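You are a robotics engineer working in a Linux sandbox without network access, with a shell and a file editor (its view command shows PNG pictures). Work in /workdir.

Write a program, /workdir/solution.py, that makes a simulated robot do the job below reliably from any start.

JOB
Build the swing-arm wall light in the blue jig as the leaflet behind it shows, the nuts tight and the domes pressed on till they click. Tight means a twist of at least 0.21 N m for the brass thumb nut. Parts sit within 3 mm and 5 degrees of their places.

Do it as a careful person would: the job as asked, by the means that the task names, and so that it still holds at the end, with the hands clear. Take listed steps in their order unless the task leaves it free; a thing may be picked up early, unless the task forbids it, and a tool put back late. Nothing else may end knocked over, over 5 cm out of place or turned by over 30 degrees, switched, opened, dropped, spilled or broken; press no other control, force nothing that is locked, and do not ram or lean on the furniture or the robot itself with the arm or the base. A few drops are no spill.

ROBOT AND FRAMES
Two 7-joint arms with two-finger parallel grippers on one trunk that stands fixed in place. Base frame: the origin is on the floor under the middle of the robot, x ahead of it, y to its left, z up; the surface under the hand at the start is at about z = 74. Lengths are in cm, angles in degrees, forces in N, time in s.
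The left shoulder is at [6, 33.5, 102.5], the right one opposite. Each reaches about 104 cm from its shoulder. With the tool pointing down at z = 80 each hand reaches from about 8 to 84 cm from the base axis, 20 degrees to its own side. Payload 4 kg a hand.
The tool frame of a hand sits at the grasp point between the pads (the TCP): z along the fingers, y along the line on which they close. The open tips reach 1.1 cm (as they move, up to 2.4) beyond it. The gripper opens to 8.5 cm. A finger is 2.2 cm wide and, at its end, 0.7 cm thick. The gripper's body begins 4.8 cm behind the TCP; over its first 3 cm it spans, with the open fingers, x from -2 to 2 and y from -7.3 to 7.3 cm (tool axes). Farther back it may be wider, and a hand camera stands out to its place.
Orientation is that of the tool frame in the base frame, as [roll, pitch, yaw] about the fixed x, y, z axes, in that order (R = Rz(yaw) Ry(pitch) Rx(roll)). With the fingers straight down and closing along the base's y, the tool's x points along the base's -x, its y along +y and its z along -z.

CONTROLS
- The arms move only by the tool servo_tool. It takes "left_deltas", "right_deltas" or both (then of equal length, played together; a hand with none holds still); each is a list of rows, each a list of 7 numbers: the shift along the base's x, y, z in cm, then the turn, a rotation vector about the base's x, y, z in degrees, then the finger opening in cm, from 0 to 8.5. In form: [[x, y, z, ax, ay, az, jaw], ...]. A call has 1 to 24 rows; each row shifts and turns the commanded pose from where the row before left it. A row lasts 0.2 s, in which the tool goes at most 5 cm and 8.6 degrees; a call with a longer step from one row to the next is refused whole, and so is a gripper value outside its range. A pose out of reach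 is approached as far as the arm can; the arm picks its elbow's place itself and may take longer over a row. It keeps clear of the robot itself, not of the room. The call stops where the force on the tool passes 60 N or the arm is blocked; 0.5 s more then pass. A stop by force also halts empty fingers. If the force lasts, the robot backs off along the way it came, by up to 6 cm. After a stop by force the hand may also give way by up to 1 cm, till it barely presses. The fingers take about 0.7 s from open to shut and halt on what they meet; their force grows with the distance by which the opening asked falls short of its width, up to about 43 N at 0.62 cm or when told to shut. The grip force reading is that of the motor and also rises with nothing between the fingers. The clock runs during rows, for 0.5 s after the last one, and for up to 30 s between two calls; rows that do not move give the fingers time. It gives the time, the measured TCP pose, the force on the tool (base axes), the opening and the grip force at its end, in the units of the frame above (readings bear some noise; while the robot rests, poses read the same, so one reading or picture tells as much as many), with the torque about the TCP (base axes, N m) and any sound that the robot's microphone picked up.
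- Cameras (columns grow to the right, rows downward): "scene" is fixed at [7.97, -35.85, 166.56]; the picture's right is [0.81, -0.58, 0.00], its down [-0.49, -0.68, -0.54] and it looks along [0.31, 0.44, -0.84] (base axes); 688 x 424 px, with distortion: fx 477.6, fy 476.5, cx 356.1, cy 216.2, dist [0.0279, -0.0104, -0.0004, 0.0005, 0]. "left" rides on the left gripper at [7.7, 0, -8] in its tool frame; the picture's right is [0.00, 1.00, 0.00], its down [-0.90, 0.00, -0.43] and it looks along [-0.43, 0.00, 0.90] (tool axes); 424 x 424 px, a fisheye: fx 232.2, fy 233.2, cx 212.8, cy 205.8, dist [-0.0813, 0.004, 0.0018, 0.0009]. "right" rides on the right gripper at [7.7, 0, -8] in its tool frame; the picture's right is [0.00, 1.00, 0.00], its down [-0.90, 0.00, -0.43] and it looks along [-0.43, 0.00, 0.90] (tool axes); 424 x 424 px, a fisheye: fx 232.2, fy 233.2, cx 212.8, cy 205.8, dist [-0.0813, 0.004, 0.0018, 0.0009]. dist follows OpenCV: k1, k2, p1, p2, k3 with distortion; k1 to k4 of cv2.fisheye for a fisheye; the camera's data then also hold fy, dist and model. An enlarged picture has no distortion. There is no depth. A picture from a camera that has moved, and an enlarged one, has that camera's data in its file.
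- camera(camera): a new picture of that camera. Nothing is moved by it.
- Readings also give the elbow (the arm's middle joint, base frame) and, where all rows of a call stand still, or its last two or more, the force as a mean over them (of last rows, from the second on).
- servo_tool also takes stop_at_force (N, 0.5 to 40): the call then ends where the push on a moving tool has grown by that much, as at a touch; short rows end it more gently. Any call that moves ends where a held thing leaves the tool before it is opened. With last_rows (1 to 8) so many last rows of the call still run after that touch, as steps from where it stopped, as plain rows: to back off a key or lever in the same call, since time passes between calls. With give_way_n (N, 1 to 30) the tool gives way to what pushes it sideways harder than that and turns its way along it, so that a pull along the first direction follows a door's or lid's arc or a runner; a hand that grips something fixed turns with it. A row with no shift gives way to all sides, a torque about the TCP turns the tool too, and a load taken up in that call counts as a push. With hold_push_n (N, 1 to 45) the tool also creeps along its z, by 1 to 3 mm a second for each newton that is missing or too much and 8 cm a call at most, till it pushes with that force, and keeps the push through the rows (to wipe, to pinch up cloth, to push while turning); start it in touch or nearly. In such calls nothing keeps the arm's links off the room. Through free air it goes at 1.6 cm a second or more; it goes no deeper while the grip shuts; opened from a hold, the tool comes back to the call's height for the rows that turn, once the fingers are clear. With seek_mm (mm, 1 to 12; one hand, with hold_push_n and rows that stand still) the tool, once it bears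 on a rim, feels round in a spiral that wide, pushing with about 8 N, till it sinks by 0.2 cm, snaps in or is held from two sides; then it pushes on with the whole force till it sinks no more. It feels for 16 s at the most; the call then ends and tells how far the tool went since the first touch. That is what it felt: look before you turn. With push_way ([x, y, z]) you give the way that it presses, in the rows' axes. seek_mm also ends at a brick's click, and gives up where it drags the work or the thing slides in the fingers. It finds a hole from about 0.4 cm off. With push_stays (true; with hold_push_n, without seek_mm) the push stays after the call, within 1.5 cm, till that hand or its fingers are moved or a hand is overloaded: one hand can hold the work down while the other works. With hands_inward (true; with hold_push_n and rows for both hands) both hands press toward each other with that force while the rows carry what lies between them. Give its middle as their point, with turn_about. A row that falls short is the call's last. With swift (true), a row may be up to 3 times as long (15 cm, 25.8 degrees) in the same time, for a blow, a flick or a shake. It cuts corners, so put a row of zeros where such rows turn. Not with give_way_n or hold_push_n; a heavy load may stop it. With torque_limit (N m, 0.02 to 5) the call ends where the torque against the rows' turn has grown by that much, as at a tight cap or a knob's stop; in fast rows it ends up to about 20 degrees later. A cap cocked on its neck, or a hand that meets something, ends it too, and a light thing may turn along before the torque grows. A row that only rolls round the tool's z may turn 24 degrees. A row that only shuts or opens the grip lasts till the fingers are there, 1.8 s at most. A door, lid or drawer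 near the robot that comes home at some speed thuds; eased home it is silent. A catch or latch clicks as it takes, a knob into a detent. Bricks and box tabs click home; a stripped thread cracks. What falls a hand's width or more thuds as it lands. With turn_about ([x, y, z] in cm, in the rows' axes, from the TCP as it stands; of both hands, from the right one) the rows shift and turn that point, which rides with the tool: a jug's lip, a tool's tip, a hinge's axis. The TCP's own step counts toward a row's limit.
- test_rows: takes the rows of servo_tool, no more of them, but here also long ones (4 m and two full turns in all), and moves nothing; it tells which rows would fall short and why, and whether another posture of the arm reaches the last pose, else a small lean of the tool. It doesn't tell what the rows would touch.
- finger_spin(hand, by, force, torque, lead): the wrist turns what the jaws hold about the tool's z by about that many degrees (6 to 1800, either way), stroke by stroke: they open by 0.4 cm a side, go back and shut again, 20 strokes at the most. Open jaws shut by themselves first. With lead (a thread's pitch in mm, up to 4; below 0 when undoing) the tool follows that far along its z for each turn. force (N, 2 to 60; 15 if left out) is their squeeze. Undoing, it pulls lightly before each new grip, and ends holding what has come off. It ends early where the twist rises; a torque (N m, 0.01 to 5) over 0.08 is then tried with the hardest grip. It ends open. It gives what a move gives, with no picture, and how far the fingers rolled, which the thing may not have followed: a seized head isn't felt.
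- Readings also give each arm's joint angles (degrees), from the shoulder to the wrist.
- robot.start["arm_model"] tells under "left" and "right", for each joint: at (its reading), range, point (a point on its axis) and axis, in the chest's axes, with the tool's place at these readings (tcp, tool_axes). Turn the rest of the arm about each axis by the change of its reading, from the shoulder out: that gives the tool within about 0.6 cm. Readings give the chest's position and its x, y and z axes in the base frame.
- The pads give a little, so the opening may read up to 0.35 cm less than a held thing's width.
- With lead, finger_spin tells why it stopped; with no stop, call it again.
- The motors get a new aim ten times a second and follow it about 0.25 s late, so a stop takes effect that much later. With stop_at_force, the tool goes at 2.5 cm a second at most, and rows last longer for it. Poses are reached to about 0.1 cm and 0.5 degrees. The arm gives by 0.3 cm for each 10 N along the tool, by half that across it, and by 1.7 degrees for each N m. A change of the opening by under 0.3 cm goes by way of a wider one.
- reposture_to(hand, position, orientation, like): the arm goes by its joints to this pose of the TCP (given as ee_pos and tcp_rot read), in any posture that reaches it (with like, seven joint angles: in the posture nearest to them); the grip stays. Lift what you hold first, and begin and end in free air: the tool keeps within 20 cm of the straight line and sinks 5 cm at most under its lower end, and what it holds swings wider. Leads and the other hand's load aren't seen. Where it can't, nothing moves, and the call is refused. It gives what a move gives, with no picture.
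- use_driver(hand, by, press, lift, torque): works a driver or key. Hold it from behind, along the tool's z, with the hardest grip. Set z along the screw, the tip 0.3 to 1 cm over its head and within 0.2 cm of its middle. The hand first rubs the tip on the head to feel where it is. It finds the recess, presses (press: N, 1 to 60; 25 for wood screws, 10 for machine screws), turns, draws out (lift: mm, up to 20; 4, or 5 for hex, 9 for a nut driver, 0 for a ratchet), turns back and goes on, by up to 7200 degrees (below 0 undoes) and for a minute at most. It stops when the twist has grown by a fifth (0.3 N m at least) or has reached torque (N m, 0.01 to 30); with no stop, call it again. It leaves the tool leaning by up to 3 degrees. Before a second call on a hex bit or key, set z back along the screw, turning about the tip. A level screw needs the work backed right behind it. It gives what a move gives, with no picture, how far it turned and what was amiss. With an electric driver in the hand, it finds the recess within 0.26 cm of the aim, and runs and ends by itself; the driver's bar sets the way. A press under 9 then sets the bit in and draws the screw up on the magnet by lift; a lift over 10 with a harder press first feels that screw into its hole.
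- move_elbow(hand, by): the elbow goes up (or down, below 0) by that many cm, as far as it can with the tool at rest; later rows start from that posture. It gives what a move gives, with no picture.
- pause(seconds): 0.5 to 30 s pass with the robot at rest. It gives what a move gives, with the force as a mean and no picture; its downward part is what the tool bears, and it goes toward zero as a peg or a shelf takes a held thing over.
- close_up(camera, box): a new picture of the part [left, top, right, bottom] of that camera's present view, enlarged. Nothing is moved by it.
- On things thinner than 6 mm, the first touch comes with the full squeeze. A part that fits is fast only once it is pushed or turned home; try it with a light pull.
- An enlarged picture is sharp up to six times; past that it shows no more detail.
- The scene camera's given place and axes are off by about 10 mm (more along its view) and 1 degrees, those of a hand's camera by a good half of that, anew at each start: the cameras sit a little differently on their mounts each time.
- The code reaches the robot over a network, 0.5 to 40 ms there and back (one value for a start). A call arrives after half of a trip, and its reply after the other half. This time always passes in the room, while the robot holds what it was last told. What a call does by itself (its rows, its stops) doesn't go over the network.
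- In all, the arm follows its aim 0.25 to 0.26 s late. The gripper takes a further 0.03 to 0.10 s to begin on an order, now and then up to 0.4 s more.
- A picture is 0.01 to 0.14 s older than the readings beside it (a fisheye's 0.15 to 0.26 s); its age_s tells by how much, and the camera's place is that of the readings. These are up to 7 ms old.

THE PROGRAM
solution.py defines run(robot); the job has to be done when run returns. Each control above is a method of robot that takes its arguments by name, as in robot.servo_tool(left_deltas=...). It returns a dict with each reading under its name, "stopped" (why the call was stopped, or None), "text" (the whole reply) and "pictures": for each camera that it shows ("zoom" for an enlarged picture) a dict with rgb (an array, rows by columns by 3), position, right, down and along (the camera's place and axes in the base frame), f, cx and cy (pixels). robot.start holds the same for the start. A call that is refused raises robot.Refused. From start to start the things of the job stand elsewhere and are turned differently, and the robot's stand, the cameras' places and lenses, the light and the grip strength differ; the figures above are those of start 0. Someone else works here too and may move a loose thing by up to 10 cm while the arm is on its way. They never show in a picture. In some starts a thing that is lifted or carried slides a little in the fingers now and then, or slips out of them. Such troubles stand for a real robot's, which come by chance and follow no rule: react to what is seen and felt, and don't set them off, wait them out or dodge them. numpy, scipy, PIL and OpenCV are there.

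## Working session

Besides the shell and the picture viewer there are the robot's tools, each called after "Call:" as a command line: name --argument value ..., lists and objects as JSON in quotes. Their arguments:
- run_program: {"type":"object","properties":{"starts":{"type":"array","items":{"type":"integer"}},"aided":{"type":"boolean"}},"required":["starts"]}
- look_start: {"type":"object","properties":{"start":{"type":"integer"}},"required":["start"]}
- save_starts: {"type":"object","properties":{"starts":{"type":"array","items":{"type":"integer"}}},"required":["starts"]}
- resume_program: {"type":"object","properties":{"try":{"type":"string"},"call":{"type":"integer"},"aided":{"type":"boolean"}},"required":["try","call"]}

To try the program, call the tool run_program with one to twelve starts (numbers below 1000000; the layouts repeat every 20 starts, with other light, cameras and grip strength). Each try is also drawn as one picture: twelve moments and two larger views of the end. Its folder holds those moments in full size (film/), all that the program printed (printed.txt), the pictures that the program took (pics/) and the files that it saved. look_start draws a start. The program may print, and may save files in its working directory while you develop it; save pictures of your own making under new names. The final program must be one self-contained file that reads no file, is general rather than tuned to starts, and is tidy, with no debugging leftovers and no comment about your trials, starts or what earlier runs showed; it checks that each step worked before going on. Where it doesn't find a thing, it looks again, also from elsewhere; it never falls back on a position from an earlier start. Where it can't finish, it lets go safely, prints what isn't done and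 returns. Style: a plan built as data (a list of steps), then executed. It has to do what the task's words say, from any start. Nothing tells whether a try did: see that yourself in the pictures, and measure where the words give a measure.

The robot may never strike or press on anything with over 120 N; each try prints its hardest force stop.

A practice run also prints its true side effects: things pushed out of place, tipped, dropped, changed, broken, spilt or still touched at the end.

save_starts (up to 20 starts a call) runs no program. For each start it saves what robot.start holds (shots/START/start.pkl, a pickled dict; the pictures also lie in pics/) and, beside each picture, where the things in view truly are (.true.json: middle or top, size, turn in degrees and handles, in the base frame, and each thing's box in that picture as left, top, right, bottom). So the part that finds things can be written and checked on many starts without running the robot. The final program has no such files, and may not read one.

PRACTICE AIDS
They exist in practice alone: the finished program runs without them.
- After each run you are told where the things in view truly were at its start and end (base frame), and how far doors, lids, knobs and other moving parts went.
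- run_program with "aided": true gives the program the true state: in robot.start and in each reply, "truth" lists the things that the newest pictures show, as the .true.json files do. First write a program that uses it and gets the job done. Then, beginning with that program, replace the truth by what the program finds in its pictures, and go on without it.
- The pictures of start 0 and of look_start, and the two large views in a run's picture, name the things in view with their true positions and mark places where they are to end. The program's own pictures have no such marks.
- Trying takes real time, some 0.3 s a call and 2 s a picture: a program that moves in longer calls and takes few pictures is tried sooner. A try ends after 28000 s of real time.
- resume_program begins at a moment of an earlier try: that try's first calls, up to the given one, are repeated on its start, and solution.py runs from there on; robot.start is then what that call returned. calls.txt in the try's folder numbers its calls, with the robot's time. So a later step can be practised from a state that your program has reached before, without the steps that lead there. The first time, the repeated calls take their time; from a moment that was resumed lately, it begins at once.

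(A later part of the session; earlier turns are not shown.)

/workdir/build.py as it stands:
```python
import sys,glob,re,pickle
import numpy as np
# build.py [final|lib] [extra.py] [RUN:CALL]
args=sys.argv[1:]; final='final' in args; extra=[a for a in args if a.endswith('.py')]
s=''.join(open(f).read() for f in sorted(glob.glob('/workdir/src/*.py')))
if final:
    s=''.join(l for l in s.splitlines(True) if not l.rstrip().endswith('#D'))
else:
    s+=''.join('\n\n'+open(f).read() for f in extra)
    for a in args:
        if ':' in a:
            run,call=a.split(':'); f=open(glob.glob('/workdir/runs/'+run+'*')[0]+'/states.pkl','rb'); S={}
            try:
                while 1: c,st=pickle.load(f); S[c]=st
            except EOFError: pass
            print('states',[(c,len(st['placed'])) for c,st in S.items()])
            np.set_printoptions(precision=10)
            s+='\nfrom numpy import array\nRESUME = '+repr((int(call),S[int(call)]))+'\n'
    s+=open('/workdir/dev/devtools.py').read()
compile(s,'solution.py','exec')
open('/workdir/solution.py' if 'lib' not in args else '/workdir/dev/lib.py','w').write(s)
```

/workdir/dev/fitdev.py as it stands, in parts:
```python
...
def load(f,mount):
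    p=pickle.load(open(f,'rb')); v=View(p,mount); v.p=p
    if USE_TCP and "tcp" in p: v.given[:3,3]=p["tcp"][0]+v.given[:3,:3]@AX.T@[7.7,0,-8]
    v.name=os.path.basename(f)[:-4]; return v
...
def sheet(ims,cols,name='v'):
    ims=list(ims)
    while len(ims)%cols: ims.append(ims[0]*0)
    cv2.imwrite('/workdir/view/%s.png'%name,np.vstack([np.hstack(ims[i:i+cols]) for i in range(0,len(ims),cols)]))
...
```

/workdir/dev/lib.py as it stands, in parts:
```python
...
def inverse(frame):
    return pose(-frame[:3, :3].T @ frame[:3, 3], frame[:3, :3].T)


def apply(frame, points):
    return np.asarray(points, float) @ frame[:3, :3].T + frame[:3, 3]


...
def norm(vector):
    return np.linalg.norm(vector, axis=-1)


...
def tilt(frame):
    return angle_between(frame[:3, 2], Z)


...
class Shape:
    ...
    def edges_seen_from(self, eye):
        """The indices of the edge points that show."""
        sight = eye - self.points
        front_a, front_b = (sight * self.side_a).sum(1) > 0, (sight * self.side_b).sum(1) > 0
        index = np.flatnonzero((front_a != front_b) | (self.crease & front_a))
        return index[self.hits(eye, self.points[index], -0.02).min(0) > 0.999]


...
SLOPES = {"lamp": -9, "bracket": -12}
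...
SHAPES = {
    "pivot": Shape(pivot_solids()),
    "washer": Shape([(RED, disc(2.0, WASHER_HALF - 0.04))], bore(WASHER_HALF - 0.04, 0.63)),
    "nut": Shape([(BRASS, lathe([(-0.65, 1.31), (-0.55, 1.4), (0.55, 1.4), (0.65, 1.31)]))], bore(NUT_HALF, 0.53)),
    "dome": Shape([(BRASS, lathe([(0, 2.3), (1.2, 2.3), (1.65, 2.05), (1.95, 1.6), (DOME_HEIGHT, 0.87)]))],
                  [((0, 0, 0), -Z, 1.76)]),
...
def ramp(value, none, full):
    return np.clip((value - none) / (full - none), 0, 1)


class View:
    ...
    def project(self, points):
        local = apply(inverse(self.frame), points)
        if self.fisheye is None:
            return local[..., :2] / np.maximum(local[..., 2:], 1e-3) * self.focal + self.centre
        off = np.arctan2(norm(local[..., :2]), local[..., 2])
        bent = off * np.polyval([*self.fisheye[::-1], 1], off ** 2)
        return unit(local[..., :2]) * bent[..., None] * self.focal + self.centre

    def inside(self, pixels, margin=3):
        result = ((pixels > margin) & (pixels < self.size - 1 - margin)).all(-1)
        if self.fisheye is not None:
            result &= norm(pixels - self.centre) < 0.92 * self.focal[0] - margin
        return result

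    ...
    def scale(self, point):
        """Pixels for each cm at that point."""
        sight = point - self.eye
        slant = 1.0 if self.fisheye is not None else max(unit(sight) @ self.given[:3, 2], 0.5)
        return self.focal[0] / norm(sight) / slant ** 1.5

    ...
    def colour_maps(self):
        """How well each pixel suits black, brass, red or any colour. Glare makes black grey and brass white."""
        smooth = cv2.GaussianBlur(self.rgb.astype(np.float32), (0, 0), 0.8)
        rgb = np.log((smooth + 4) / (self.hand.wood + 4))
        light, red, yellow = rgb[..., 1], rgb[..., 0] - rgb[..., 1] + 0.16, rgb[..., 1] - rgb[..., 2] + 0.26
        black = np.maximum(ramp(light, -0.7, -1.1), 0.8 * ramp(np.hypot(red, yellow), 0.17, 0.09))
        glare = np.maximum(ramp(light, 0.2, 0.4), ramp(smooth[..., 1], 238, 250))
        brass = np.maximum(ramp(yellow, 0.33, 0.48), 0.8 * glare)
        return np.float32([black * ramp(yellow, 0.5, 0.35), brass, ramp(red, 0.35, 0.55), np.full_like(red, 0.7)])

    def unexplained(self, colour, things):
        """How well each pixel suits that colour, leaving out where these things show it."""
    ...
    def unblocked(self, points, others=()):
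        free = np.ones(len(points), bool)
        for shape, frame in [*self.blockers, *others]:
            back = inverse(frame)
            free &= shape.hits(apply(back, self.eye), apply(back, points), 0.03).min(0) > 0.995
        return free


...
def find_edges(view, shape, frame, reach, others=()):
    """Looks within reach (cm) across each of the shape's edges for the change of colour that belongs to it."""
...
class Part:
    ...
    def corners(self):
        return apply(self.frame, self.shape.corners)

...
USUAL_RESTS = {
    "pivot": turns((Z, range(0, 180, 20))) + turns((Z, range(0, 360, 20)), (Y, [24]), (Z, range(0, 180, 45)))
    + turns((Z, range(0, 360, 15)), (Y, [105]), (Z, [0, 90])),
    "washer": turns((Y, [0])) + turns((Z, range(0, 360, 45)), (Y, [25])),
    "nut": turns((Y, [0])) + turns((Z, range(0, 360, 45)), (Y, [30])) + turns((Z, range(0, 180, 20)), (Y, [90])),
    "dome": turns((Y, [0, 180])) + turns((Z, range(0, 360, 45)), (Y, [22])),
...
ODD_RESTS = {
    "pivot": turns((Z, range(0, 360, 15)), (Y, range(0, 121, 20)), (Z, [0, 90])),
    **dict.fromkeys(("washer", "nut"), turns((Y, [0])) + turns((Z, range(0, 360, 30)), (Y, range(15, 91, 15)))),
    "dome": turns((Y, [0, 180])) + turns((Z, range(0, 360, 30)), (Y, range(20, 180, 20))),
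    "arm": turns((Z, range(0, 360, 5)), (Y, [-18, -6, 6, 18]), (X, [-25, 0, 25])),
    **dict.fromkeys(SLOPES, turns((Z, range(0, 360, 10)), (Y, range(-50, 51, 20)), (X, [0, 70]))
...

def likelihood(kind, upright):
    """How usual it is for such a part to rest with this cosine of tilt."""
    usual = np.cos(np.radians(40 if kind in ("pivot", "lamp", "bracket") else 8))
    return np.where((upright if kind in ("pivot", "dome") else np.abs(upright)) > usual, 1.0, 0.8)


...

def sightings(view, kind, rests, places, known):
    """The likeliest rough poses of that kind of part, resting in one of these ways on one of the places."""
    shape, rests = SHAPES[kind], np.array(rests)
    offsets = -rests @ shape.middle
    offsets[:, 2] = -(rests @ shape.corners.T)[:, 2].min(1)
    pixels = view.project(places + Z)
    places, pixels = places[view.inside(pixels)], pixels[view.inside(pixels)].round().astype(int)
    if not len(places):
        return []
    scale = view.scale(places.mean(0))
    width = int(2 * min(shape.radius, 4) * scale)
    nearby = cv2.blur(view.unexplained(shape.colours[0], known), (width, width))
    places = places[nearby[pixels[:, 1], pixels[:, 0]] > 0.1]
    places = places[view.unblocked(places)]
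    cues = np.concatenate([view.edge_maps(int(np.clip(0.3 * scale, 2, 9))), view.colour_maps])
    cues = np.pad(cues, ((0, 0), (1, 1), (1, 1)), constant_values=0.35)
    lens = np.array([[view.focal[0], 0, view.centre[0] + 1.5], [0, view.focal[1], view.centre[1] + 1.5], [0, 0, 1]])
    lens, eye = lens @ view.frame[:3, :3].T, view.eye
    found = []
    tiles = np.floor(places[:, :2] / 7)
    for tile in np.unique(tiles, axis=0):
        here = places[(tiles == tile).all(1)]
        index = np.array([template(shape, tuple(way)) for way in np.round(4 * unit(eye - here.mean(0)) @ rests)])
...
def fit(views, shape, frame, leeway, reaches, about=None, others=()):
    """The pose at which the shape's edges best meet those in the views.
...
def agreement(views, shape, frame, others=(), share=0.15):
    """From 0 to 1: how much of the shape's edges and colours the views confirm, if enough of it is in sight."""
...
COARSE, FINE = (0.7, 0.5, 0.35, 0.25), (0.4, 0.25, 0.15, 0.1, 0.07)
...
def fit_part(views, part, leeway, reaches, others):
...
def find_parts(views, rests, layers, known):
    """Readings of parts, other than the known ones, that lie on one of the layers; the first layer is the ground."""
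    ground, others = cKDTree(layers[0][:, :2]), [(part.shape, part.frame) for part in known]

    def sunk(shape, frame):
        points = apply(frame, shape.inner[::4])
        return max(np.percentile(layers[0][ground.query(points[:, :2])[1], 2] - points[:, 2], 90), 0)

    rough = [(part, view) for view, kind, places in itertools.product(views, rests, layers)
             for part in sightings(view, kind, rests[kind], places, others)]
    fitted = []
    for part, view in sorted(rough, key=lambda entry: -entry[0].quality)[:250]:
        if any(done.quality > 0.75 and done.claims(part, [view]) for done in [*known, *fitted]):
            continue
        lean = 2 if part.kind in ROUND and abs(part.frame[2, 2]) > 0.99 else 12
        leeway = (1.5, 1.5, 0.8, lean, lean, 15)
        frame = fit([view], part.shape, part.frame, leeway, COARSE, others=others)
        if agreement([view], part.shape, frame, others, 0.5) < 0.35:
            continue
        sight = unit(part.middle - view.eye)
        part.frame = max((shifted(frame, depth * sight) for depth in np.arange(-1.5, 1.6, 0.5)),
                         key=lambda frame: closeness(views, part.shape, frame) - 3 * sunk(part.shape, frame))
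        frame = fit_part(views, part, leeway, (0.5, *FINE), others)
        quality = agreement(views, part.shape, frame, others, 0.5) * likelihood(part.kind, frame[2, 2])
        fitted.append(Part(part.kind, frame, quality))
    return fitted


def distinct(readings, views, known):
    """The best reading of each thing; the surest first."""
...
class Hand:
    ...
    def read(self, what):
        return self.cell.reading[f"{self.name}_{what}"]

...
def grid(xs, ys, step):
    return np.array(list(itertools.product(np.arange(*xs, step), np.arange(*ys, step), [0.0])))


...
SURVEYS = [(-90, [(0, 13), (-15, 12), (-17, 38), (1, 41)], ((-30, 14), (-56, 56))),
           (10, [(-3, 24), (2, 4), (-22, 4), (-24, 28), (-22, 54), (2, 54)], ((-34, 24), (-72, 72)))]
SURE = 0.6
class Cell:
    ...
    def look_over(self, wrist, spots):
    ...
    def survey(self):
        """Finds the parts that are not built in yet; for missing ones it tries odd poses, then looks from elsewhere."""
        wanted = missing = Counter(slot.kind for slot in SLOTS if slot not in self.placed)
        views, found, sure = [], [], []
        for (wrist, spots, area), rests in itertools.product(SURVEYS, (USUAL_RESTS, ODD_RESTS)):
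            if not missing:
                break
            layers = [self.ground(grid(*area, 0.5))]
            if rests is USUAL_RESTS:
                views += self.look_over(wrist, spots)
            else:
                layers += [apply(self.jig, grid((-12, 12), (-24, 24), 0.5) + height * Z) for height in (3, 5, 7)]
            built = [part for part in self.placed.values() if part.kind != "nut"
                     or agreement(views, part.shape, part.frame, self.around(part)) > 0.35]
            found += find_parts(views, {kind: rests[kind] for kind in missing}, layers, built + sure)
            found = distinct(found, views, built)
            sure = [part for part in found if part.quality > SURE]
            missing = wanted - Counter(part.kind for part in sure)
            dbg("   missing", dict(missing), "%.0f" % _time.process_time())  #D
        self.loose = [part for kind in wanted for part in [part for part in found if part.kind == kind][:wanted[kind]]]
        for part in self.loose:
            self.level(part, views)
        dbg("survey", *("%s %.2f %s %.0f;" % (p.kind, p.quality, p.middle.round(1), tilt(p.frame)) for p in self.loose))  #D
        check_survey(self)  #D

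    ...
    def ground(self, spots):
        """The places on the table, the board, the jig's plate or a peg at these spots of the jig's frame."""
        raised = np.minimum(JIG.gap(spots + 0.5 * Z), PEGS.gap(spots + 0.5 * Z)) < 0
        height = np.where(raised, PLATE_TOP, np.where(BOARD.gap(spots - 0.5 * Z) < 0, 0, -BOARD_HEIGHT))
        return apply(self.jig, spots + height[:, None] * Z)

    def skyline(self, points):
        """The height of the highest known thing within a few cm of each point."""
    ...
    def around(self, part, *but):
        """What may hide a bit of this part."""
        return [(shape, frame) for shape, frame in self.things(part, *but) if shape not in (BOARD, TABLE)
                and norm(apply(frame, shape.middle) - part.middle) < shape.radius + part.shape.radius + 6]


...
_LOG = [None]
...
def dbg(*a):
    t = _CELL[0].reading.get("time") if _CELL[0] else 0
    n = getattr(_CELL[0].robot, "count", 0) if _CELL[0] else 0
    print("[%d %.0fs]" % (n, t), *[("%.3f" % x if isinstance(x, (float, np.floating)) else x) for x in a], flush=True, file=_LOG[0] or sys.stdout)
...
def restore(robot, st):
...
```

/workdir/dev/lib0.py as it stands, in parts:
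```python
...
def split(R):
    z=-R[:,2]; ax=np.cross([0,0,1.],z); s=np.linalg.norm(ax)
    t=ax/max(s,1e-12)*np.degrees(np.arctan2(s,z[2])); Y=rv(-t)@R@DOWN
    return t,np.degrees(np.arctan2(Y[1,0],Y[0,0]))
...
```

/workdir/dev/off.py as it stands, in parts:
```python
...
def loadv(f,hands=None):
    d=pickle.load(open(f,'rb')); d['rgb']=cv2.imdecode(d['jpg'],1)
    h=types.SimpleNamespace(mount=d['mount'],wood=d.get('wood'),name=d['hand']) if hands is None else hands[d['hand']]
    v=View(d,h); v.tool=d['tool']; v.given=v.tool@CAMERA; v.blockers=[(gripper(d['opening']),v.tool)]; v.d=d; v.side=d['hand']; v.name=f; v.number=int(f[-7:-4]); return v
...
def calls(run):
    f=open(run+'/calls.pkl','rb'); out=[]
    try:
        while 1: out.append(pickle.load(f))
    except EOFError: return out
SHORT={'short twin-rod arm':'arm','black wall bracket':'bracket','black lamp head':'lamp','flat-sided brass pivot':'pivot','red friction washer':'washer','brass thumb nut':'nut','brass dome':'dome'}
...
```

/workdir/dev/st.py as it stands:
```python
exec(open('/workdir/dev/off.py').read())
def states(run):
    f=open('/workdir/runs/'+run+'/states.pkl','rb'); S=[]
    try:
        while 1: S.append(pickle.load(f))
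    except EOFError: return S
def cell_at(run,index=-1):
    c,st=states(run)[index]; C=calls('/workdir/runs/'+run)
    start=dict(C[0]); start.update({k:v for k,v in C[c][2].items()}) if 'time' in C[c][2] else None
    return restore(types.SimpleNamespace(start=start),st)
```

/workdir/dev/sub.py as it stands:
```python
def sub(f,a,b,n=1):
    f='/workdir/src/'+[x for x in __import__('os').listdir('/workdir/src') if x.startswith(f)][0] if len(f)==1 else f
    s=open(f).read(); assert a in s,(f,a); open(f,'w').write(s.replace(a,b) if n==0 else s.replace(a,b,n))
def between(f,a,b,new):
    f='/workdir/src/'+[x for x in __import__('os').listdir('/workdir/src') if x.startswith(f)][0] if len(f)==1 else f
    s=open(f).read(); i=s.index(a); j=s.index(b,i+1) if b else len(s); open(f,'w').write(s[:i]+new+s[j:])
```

View /workdir/view/v.png

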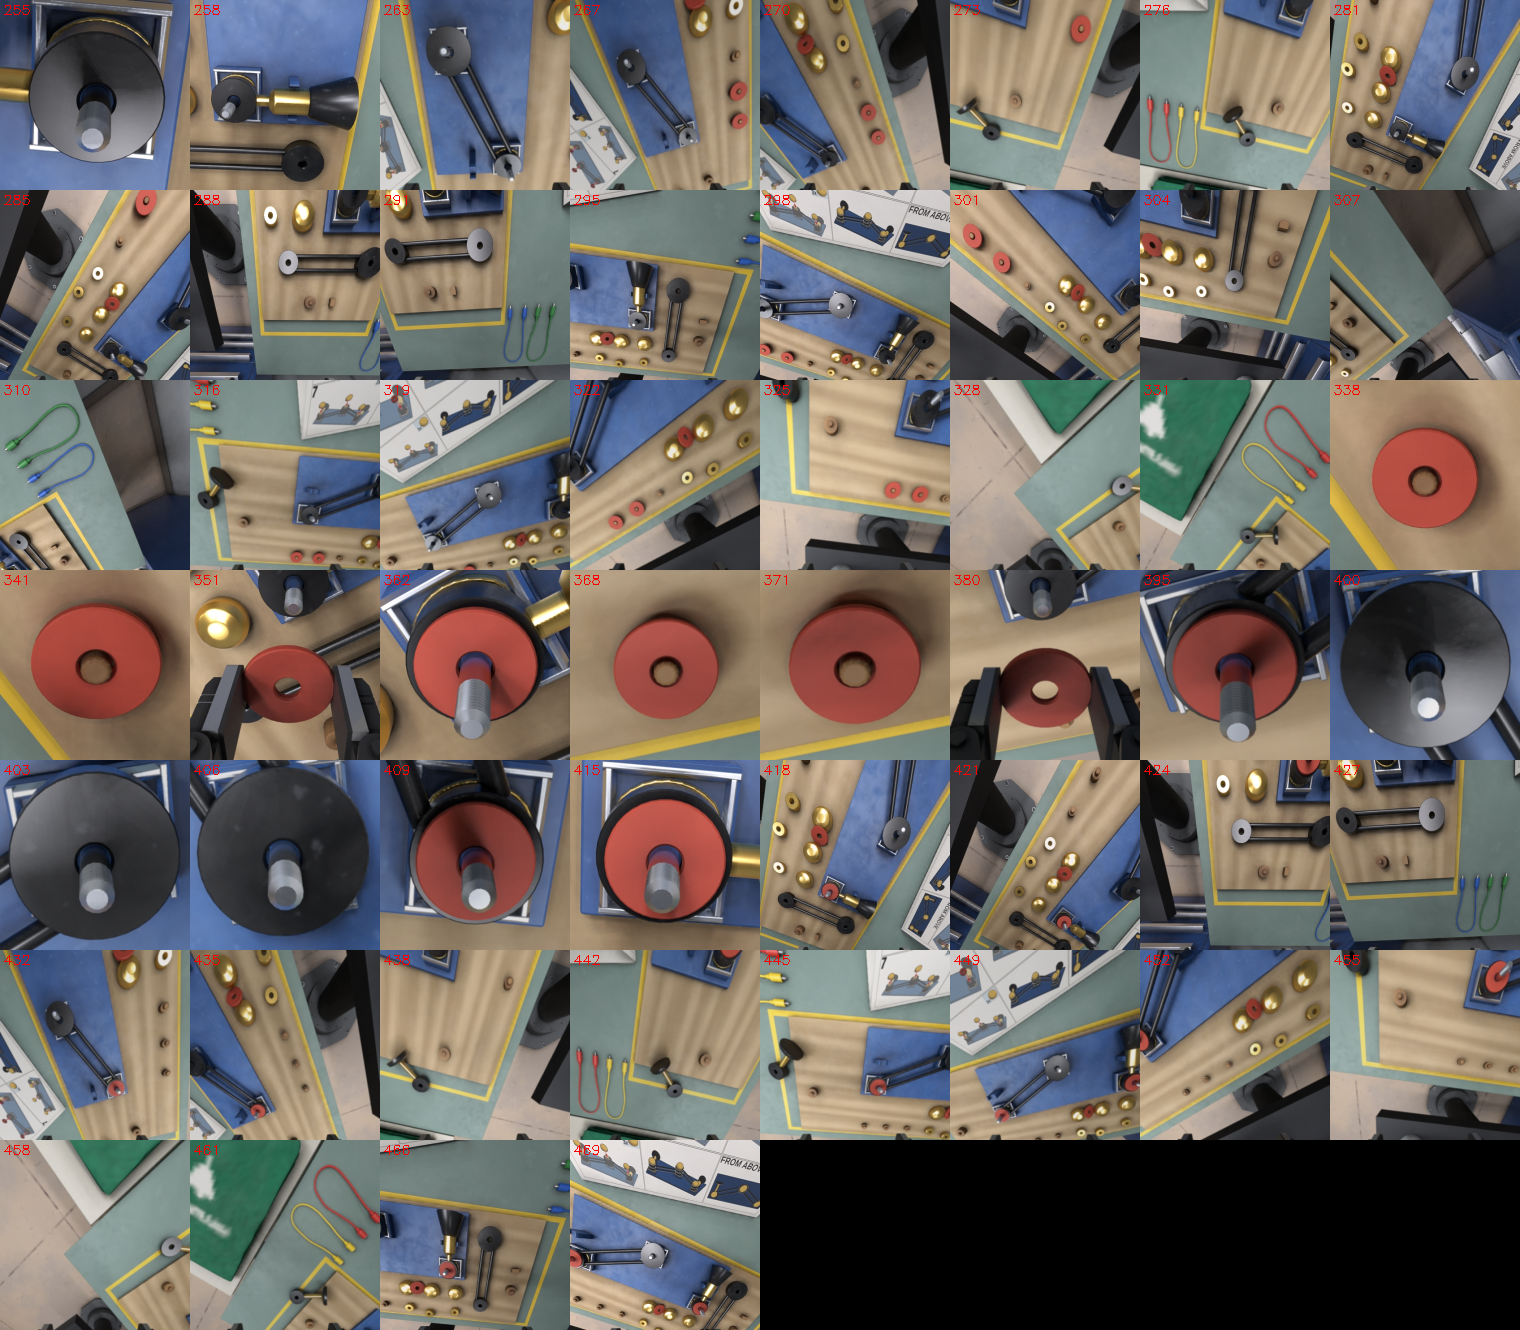

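```bash
cd /workdir && grep -n -E "TROUBLE|missing|survey|vs truth" runs/026_start29/log.txt | cut -c1-200 | head -30; cat dev/vf.py; cat dev/x_drop.py
```

```text
2:[61 81s]    missing {} 34
3:[61 81s] survey pivot 0.89 [33.7 -1.6 78.4] 0; pivot 0.86 [33.7  5.7 78.4] 0; pivot 0.83 [33.7 13.  78.4] 0; arm 0.96 [40.3 21.  76.1] 0; arm 0.88 [ 40.3 -32.   76.1] 0; lamp 0.78 [ 43.5 -48.7  76.6
4:[61 81s]    vs truth:
38:[136 194s] TROUBLE put on the pivot (middle) the pivot cannot be made out in the fingers
40:[138 201s] TROUBLE put on the pivot (middle) the pivot has slipped out of the fingers
46:[181 251s]    missing {'pivot': 1} 79
47:[181 251s]    missing {'pivot': 1} 130
48:[219 329s]    missing {'pivot': 1} 306
49:[219 329s]    missing {'pivot': 1} 589
50:[219 329s] survey pivot 0.43 [62.9 -8.7 78.2] 25; arm 0.96 [40.3 21.  76.1] 0; arm 0.87 [ 40.3 -32.   76.1] 0; lamp 0.76 [ 43.4 -48.8  76.5] 14; washer 0.92 [27.  13.  76.6] 0; washer 0.91 [27.   5
51:[219 329s]    vs truth: pivot off [21.7 -4.5  0.6] q0.43; UNSEEN pivot [41.2 -4.2 77.6] size [4.8, 3.8, 6.2];
52:[219 329s] TROUBLE put on the pivot (middle) no pivot is seen that can be gripped and brought to its place
59:[261 408s]    missing {'pivot': 1} 641
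60:[261 408s]    missing {'pivot': 1} 697
61:[297 476s]    missing {'pivot': 1} 874
62:[297 476s]    missing {'pivot': 1} 1152
63:[297 476s] survey pivot 0.47 [ 59.1 -10.3  84.6] 19; arm 0.96 [40.3 21.  76.1] 0; arm 0.88 [ 40.3 -32.   76.1] 0; lamp 0.78 [ 43.4 -48.8  76.5] 14; washer 0.92 [27.  13.  76.6] 0; washer 0.89 [27. 
64:[297 476s]    vs truth: pivot off [17.9 -6.1  7. ] q0.47; UNSEEN pivot [41.2 -4.2 77.6] size [4.8, 3.8, 6.2];
67:[301 511s] TROUBLE put on the pivot (middle) the pivot is not where it was
74:[343 563s]    missing {'pivot': 1} 1194
75:[343 563s]    missing {'pivot': 1} 1253
76:[381 640s]    missing {'pivot': 1} 1420
77:[381 640s]    missing {'pivot': 1} 1724
78:[381 640s] survey pivot 0.44 [ 57.9 -21.8  83.8] 22; arm 0.96 [40.4 21.  76.1] 0; arm 0.89 [ 40.3 -32.   76.1] 0; lamp 0.77 [ 43.4 -48.8  76.5] 14; washer 0.92 [27.  13.  76.6] 0; washer 0.90 [27. 
79:[381 640s]    vs truth: pivot off [16.4  1.   2.8] q0.44; UNSEEN pivot [41.2 -4.2 77.6] size [4.8, 3.8, 6.2];
82:[385 673s] TROUBLE put on the pivot (middle) the pivot is not where it was
89:[427 723s]    missing {'pivot': 1} 1765
90:[427 723s]    missing {'pivot': 1} 1814
91:[463 792s]    missing {'pivot': 1} 1974
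92:[463 792s]    missing {'pivot': 1} 2237
exec(open('/workdir/dev/off.py').read())
# vf.py run cols k numbers...   (numbers may be a-b); G: draw gripper too
run_=glob.glob('runs/'+sys.argv[1]+'*')[0] if not sys.argv[1].startswith('runs') else sys.argv[1]
nums=[]; G='G' in sys.argv; N='N' in sys.argv
for a in sys.argv[4:]:
    if a in 'GN': continue
    a=[int(x) for x in a.split('-')]; nums+=range(a[0],a[-1]+1)
F=[]
try:
    f=open(run_+'/fits.pkl','rb')
    while 1: F.append(pickle.load(f))
except (EOFError,FileNotFoundError): pass
ims=[]
for n in nums:
    v=loadv(run_+'/v/%03d.pkl'%n); it=[(SHAPES[k],T) for m,k,T in F if m==n and not N]; cols=[(0,255,0)]*len(it)
    if G: it+=v.blockers; cols+=[(255,0,255)]
    ims.append(draw(v,it,float(sys.argv[3]),label='%d c%d'%(n,v.d['call']),cols=cols))
sheet(ims,int(sys.argv[2]))
DROP_KINDS = ["pivot", "pivot", "pivot", "arm", "lamp", "lamp", "washer", "washer", "bracket", "bracket", "nut", "nut", "dome", "dome"]
_insert, _travel, _DROP = insert, Hand.travel, {}
def insert(cell, hand, slot):
    if "rng" not in _DROP:
        p = np.array(cell.robot.start["left_ee_pos"])
        rng = _DROP["rng"] = np.random.default_rng(int(abs(p @ [100, 1000, 10])) + int(cell.jig[2, 3] * 1e4) % 97)
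        flip = any(norm(p - q) < 0.02 for q in globals().get("FLIP_STARTS", []))
        _DROP["slots"] = [rng.choice([i for i, s in enumerate(SLOTS) if s.kind == k]) for k in rng.choice(DROP_KINDS, 2 if flip else 4, replace=False)]
        dbg("DROPS planned", [SLOTS[i][:2] for i in _DROP["slots"]])
    if SLOTS.index(slot) in _DROP["slots"]:
        _DROP["slots"].remove(SLOTS.index(slot)); _DROP["now"] = True
    return _insert(cell, hand, slot)
def travel(self, goal):
    if not (_DROP.get("now") and self.load):
        return _travel(self, goal)
    _DROP["now"] = False
    frames = []
    self.move = lambda *f, stride=0: frames.extend(f)
    _travel(self, goal); del self.move
    rows = self.rows_through(frames, 3.5)
    k = max(int(len(rows) * _DROP["rng"].uniform(0.1, 1.0)), 1)
    wide = min(self.read("opening") + 1.0, 8.5)
    rows = rows[:k] + [r[:6] + [wide] for r in (rows[k:] + [[0.0] * 7] * 4)[:4]]
    load, self.load = self.load, None
    try: self.play(rows)
    except Trouble as why: dbg("   (drop)", why)
    dbg("DROPPED", load.kind, "at", apply(inverse(self.cell.jig), self.tool[:3, 3]))
    self.set_jaw(0); self.load = load
    self.move(goal)
Hand.travel = travel
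```

```bash
cd /workdir && cat > dev/crop.py <<'E'
def crops(vs,P,H,items=(),S=200,cols=6,name='v'):
    ims=[]
    for v in vs:
        q=v.project(np.array(P))
        if not v.inside(q): continue
        r=H*v.scale(np.array(P)); k=S/2/r; M=np.array([[k,0,S/2-k*q[0]],[0,k,S/2-k*q[1]]])
        c=cv2.warpAffine(np.ascontiguousarray(v.rgb[:,:,::-1]),M,(S,S),flags=cv2.INTER_CUBIC)
        for s,T in items:
            i=s.edges_seen_from(apply(inverse(T),v.eye))
            for p in v.project(apply(T,s.points[i])):
                cv2.circle(c,tuple(int(x) for x in np.round((M@[*p,1])*16)),12,(0,255,0),-1,cv2.LINE_AA,4)
        cv2.putText(c,str(v.number),(3,14),0,.45,(0,0,255),1); ims.append(c)
    sheet(ims,cols,name)
E
cat > /tmp/a.py <<'E'
exec(open('/workdir/dev/st.py').read()); exec(open('/workdir/dev/crop.py').read())
vs=[loadv(f) for f in sorted(glob.glob('/workdir/runs/026_start29/v/*.pkl'))]
vs=[v for v in vs if 140<v.d['call']<=219]; print([(v.number,v.d['call']) for v in vs])
crops(vs,[41.2,-4.2,77.6],6,S=260,cols=5)
E
python3 /tmp/a.py
```

```text
[(32, 143), (33, 146), (34, 149), (35, 152), (36, 155), (37, 158), (38, 161), (39, 164), (40, 167), (41, 172), (42, 175), (43, 178), (44, 181), (45, 184), (46, 187), (47, 190), (48, 193), (49, 196), (50, 199), (51, 204), (52, 207), (53, 210), (54, 213), (55, 216), (56, 219)]
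```

View /workdir/view/v.png

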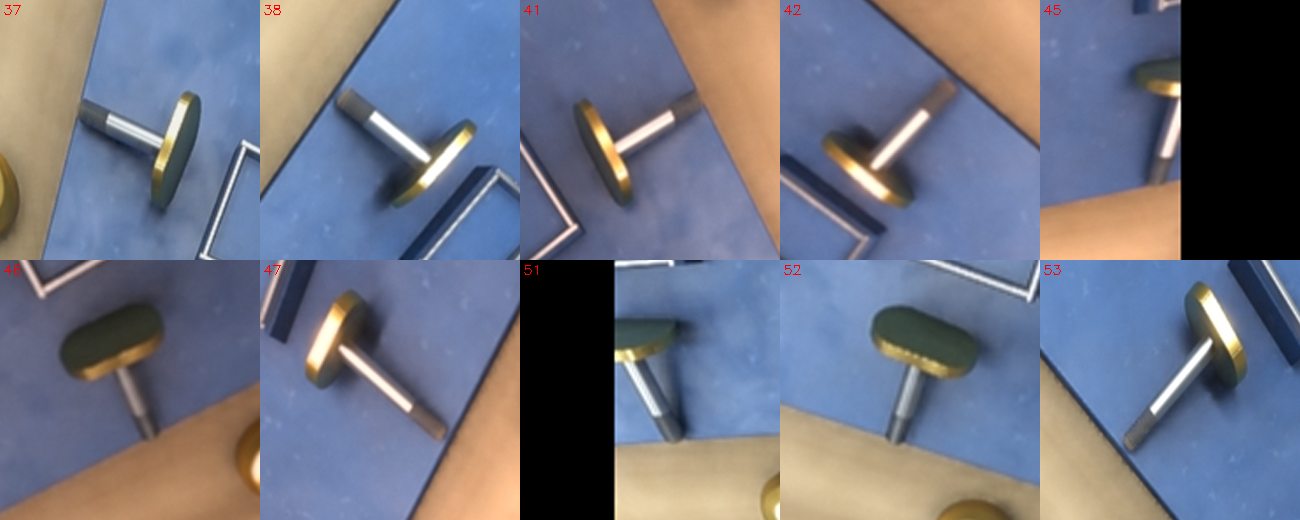

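```bash
cd /workdir && ls -d runs/02[2-6]* | tr '\n' ' '; cat > dev/ep.py <<'E'
exec(open('/workdir/dev/st.py').read()); exec(open('/workdir/dev/crop.py').read())
import re,os
def episodes(run):
    """Each survey of a run: call number, the calls at which its looks ended."""
    out=[];cur=[]
    for l in open('/workdir/runs/'+run+'/log.txt'):
        m=re.match(r'\[(\d+) \d+s\]\s+(missing|survey)',l)
        if m and m[2]=='missing': cur.append(int(m[1]))
        elif m: out.append(cur); cur=[]
    return out
_C={}
def episode(run,ends):
    if run not in _C:
        _C.clear(); _C[run]=(calls('/workdir/runs/'+run),{pickle.load(open(f,'rb'))['call']:f for f in sorted(glob.glob('/workdir/runs/'+run+'/v/*.pkl'))},states(run))
    C,V,S=_C[run]
    st=[s for c,s in S if c<=ends[0]]; nxt=[s for c,s in S if c>=ends[-1]]
    st=(nxt[0] if nxt and (not st or len(nxt[0]['placed'])<=len(st[-1]['placed'])) else st[-1])
    start=dict(C[0]); cell=restore(types.SimpleNamespace(start=start),st); cell.loose=[]
    hands={h.name:h for h in cell.hands}
    sets=[[loadv(V[c],hands) for c in sorted(c for c in V if c<=e)[-n:]] for e,n in zip(sorted(set(ends)),(8,12))]
    it=iter(sets); cell.look_over=lambda *a: next(it,[]); cell.sets=sets
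    T={}
    off=0 if len(C)>max(V) else None
    for v in sum(sets,[]):
        tr=C[v.d['call']][2].get('truth') if off==0 else None
        for t in (tr['things'] if isinstance(tr,dict) else tr or []):
            if t['name'] in SHORT: T[SHORT[t['name']],tuple(np.round(t['centre'],1))]=t
    cell.T=[(k,np.array(c)) for k,c in T if not any(p.kind==k and norm(p.middle-c)<1.5 for p in cell.placed.values())]
    return cell
E
cat > /tmp/a.py <<'E'
exec(open('/workdir/dev/ep.py').read())
for r in sorted(glob.glob('/workdir/runs/02[1-6]*')):
    r=r.split('/')[-1]
    if os.path.exists('/workdir/runs/'+r+'/log.txt'): print(r,[len(e) for e in episodes(r)])
cell=episode('026_start29',episodes('026_start29')[1])
for v in sum(cell.sets,[]):
    if v.number in(37,38,41,42,46,47,52,53):
        P=np.array([41.2,-4.2,77.6]); q=v.project(P); k=v.scale(P)*6/130
        at={37:(183,160),38:(168,158),41:(78,150),42:(100,163),46:(112,80),47:(98,80),52:(145,80),53:(158,85)}[v.number]
        u,w=(q+(np.array(at)-130)*k).round().astype(int)
        rgb=np.log((v.rgb[w,u]+4.)/(v.hand.wood+4)); u2,w2=(q+np.array([0,-110])*k).round().astype(int); b=np.log((v.rgb[w2,u2]+4.)/(v.hand.wood+4))
        f=lambda r:np.array([r[1],r[0]-r[1]+.16,r[1]-r[2]+.26])
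        print(v.number,v.rgb[w,u],f(rgb),v.colour_maps[:3,w,u],'plate',f(b))
E
python3 /tmp/a.py
```

```text
runs/022_start19 runs/023_start19 runs/024_start19 runs/025_start19 runs/026_start0 runs/026_start24 runs/026_start25 runs/026_start28 runs/026_start29 runs/026_start3 runs/026_start30 runs/026_start34 runs/026_start36 runs/026_start37 runs/026_start38 runs/026_start41 021_start0 [1, 1, 1, 1, 1, 1, 1, 1, 1, 1, 1]
021_start11 [1]
021_start19 [1, 1]
021_start21 [1, 1]
021_start22 [1]
021_start26 [1, 1]
021_start27 [1]
021_start3 [1, 1, 1, 1, 1, 1, 1, 1, 1, 1, 1]
021_start32 [1, 1, 1, 1, 1]
021_start33 [1, 1]
021_start35 [1]
021_start4 [1, 1]
022_start19 []
023_start19 []
024_start19 []
025_start19 []
026_start0 [1, 1, 1, 1, 1, 1, 1, 1, 1, 1, 1, 1]
026_start24 [1, 1, 1, 1, 1, 1]
026_start25 [1, 1, 1, 1, 1, 1, 1, 1, 1]
026_start28 [1, 1, 1, 1, 1, 1, 1, 1, 1]
026_start29 [1, 4, 4, 4, 4, 4]
026_start3 [1, 1, 1, 1, 1, 1, 1, 4, 4, 4, 4, 4, 4, 4]
026_start30 [1, 1, 1, 2, 1, 1]
026_start34 [1, 1, 1, 1, 3]
026_start36 [3, 1, 2, 1, 2, 2, 2]
026_start37 [1, 1, 2, 1, 1]
026_start38 [1, 1, 1, 1, 1]
026_start41 [1, 1, 1, 2, 3, 1, 1, 1, 1, 1, 1, 1]
37 [52 65 71] [-0.78 -0.18 -0.08] [0.25 0.   0.  ] plate [-0.03 -0.17 -0.26]
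38 [255 254 245] [0.54 0.03 0.04] [0.8  0.75 0.  ] plate [ 0.01 -0.21 -0.28]
41 [65 61 63] [-0.93 -0.09 -0.07] [0.8 0.  0. ] plate [-0.36 -0.25 -0.33]
42 [255 243 228] [ 0.4  -0.1   0.02] [0.77 0.58 0.  ] plate [-0.22  0.16  0.25]
46 [50 50 40] [-1.12 -0.15  0.16] [1. 0. 0.] plate [-0.8  -0.17 -0.27]
47 [48 43 48] [-1.26 -0.04 -0.14] [1. 0. 0.] plate [-0.27 -0.24 -0.3 ]
52 [59 72 65] [-0.69 -0.16  0.1 ] [0. 0. 0.] plate [-0.05 -0.13 -0.22]
53 [ 88  94 103] [-0.43 -0.03 -0.08] [0.8 0.  0. ] plate [-0.13 -0.3  -0.34]
```

```bash
cd /workdir && cp -r src /tmp/src_027 && cp dev/lib.py /tmp/lib_027.py && cat > /tmp/e.py <<'E'
exec(open('/workdir/dev/sub.py').read())
sub('b','''        """How well each pixel suits black, brass, red or any colour. Glare makes black grey and brass white."""''',
'''        """How well each pixel suits black, brass, red or any colour.

        Glare makes black grey and brass white; brass that mirrors the blue jig is dark green."""''')
sub('b','''        brass = np.maximum(ramp(yellow, 0.33, 0.48), 0.8 * glare)
''','''        green = ramp(yellow - red, 0.0, 0.15) * ramp(light, -0.45, -0.75) * ramp(red, 0.0, -0.08)
        brass = np.maximum(ramp(yellow, 0.33, 0.48), 0.8 * np.maximum(glare, green))
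''')
between('c','def sightings(','    cues = np.concatenate','''def suspects(views, kind, places, known):
    """Those of the places round which most views show a patch of that kind's colour that nothing known explains."""
    shape, votes = SHAPES[kind], np.zeros(len(places))
    for view in views:
        pixels = view.project(places + Z)
        seen = np.flatnonzero(view.inside(pixels))
        if len(seen):
            size = 2 * min(shape.radius, 4)
            width = int(size * view.scale(places[seen].mean(0)))
            u, v = pixels[seen].round().astype(int).T
            area = cv2.blur(view.unexplained(shape.colours[0], known), (width, width))[v, u] * size ** 2
            votes[seen] += np.where(area > LEAST_PATCH[kind], 1.0, -0.7)
    return places[votes > 0]


def sightings(view, kind, rests, places):
    """The likeliest rough poses of that kind of part, resting in one of these ways on one of the places."""
    shape, rests = SHAPES[kind], np.array(rests)
    offsets = -rests @ shape.middle
    offsets[:, 2] = -(rests @ shape.corners.T)[:, 2].min(1)
    places = places[view.inside(view.project(places + Z)) & view.unblocked(places)]
    if not len(places):
        return []
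    scale = view.scale(places.mean(0))
''')
sub('c','''def likelihood(''','''# So many cm2 of its main colour show of each kind of part, however it lies.
LEAST_PATCH = {"pivot": 1.6, "washer": 1.2, "nut": 0.9, "dome": 2.5, **dict.fromkeys(("arm", *SLOPES), 6.0)}


def likelihood(''')
sub('c','''}


# So many cm2''','''}
# So many cm2''')
sub('c','''    rough = [(part, view) for view, kind, places in itertools.product(views, rests, layers)
             for part in sightings(view, kind, rests[kind], places, others)]
''','''    likely = [(kind, suspects(views, kind, places, others)) for kind, places in itertools.product(rests, layers)]
    rough = [(part, view) for view, (kind, places) in itertools.product(views, likely) if len(places)
             for part in sightings(view, kind, rests[kind], places)]
''')
between('e','        views, found, sure = [], [], []','        for part in self.loose:','''        views, found = [], []
        for (wrist, spots, area), rests in itertools.product(SURVEYS, (USUAL_RESTS, ODD_RESTS)):
            if not missing:
                break
            layers = [ground := self.ground(grid(*area, 0.5))]
            if rests is USUAL_RESTS:
                views += self.look_over(wrist, spots)
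            else:
                room = self.skyline(ground) - ground[:, 2]
                layers += [ground[room > height - 0.5] + height * Z for height in (1.8, 3.5, 5.2, 7)]
            built = [part for part in self.placed.values() if part.kind != "nut"
                     or agreement(views, part.shape, part.frame, self.around(part)) > 0.35]
            sure = [part for part in found if part.quality > SURE]
            found += find_parts(views, {kind: rests[kind] for kind in missing}, layers, built + sure)
            found = distinct(found, views, built)
            self.loose = [part for kind, count in wanted.items()
                          for part in [part for part in found if part.kind == kind][:count]]
            missing = wanted - Counter(part.kind for part in found if part.quality > SURE)
            dbg("   missing", dict(missing), "%.0f" % _time.process_time())  #D
''')
sub('e','''        views, found = [], []
''','''        views, found = [], []
''')
E
python3 /tmp/e.py; python3 build.py lib; cat > dev/r4.py <<'E'
exec(open('/workdir/dev/ep.py').read())
# r4.py RUN[:i,j] ... : replay recorded surveys against the truth
import io
for a in sys.argv[1:]:
    run,_,idx=a.partition(':'); E=episodes(run)
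    for i in ([int(x) for x in idx.split(',')] if idx else range(len(E))):
        cell=episode(run,E[i]); _LOG[0]=io.StringIO(); t=_time.process_time(); cell.survey()
        out=[]
        for p in cell.loose:
            e=min((p.middle-c for k,c in cell.T if k==p.kind),key=norm,default=np.full(3,99.))
            if norm(e)>0.45 or p.quality<0.63: out.append('%s off %s q%.2f t%.0f'%(p.kind,e.round(1),p.quality,tilt(p.frame)))
        for k,c in cell.T:
            if not any(p.kind==k and norm(p.middle-c)<1.5 for p in cell.loose): out.append('UNSEEN %s %s'%(k,c))
        print(run,i,'passes %d (was %d)'%(_LOG[0].getvalue().count('missing'),len(E[i])),'%.0fs'%(_time.process_time()-t),*out,flush=True)
E
export OMP_NUM_THREADS=1 OPENBLAS_NUM_THREADS=1; python3 dev/r4.py 026_start29:0,1,2 & python3 dev/r4.py 026_start36:0,2 026_start34:4; wait
```

```text
026_start29 0 passes 1 (was 1) 40s
026_start36 0 passes 3 (was 3) 55s
026_start36 2 passes 2 (was 2) 97s
026_start34 4 passes 3 (was 3) 30s dome off [ 0.1 -0.1 -0.6] q0.60 t0
Still running in the background as job /tmp/bash_jobs.1000/8fb09df1d52c (pid 5478).
```

```bash
cd /workdir && cat /tmp/bash_jobs.1000/8fb09df1d52c/stdout; kill -- -$(cat /tmp/bash_jobs.1000/8fb09df1d52c/pid); export OMP_NUM_THREADS=1 OPENBLAS_NUM_THREADS=1; cat > /tmp/a.py <<'E'
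exec(open('/workdir/dev/ep.py').read())
cell=episode('026_start29',episodes('026_start29')[1]); vs=cell.sets[0]
P=np.array([41.2,-4.2,77.6])
known=[(p.shape,p.frame) for p in cell.placed.values()]
g=cell.ground(grid((-30,14),(-56,56),0.5))
s=suspects(vs,'pivot',g,known); print(len(g),len(s),np.sort(norm(s[:,:2]-P[:2]))[:3])
near=g[norm(g[:,:2]-P[:2])<2]
for v in vs:
    if v.inside(v.project(P)):
        for p in sightings(v,'pivot',USUAL_RESTS['pivot'],near)[:1]:
            f=fit([v],p.shape,p.frame,(1.5,1.5,.8,12,12,15),COARSE); 
            q=Part('pivot',f); f2=fit_part(vs,q,(1.5,1.5,.8,12,12,15),(0.5,*FINE),[])
            print(v.number,p.middle,tilt(p.frame),'score %.2f'%p.quality,'single %.2f'%agreement([v],p.shape,f,[],0.5),'multi %.2f'%agreement(vs,p.shape,f2,[],.5),apply(f2,p.shape.middle),tilt(f2))
crops(vs,P,6,[(p.shape,f2)],S=300,cols=4)
E
timeout 300 python3 /tmp/a.py
```

```text
026_start29 0 passes 1 (was 1) 40s
026_start36 0 passes 3 (was 3) 55s
026_start36 2 passes 2 (was 2) 97s
026_start34 4 passes 3 (was 3) 30s dome off [ 0.1 -0.1 -0.6] q0.60 t0
19712 12343 [0.28 0.35 0.37]
37 [41.01 -4.5  77.67] 105.00000000000001 score 0.43 single 0.67 multi 0.54 [41.19 -4.26 77.53] 104.32267901900715
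38 [41.01 -4.5  77.67] 105.00000000000001 score 0.45 single 0.63 multi 0.53 [41.19 -4.26 77.53] 104.29077776130983
41 [41.01 -4.5  77.67] 105.00000000000001 score 0.45 single 0.49 multi 0.53 [41.19 -4.28 77.52] 104.38812127801168
42 [41.01 -4.   78.08] 105.00000000000001 score 0.37 single 0.50 multi 0.43 [41.12 -4.02 77.84] 110.53127776440921
```

```bash
cd /workdir && export OMP_NUM_THREADS=1 OPENBLAS_NUM_THREADS=1; cat >> /tmp/a.py <<'E'
f2=fit_part(vs,Part('pivot',fit([vs[0]],p.shape,sightings(vs[0],'pivot',USUAL_RESTS['pivot'],near)[0].frame,(1.5,1.5,.8,12,12,15),COARSE)),(1.5,1.5,.8,12,12,15),(0.5,*FINE),[])
crops(vs,P,5,[(p.shape,f2)],S=300,cols=4); top=cv2.imread('/workdir/view/v.png')
a=np.hstack([cv2.resize(v.rgb[:,:,::-1],(150,150)) for v in vs]); b=np.hstack([cv2.resize(np.uint8(255*np.dstack([v.colour_maps[1]]*3)),(150,150)) for v in vs])
cv2.imwrite('/workdir/view/v.png',np.vstack([top,a,b]))
for v in vs:
    e=find_edges(v,p.shape,f2,0.2)
    if e is None: continue
    u,w=np.clip(v.project(apply(f2,p.shape.inner[e.index])),0,v.size-1).astype(int).T
    print(v.number,len(u),'agree %.2f'%agreement([v],p.shape,f2),'colour %.2f'%v.colour_maps[p.shape.colour[e.index],w,u].mean(), v.hand.wood)
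E
timeout 300 python3 /tmp/a.py | tail -4
```

```text
37 112 agree 0.73 colour 0.57 [168. 147. 113.]
38 128 agree 0.58 colour 0.52 [168. 147. 113.]
41 112 agree 0.40 colour 0.52 [220. 161. 118.]
42 133 agree 0.45 colour 0.49 [220. 161. 118.]
```

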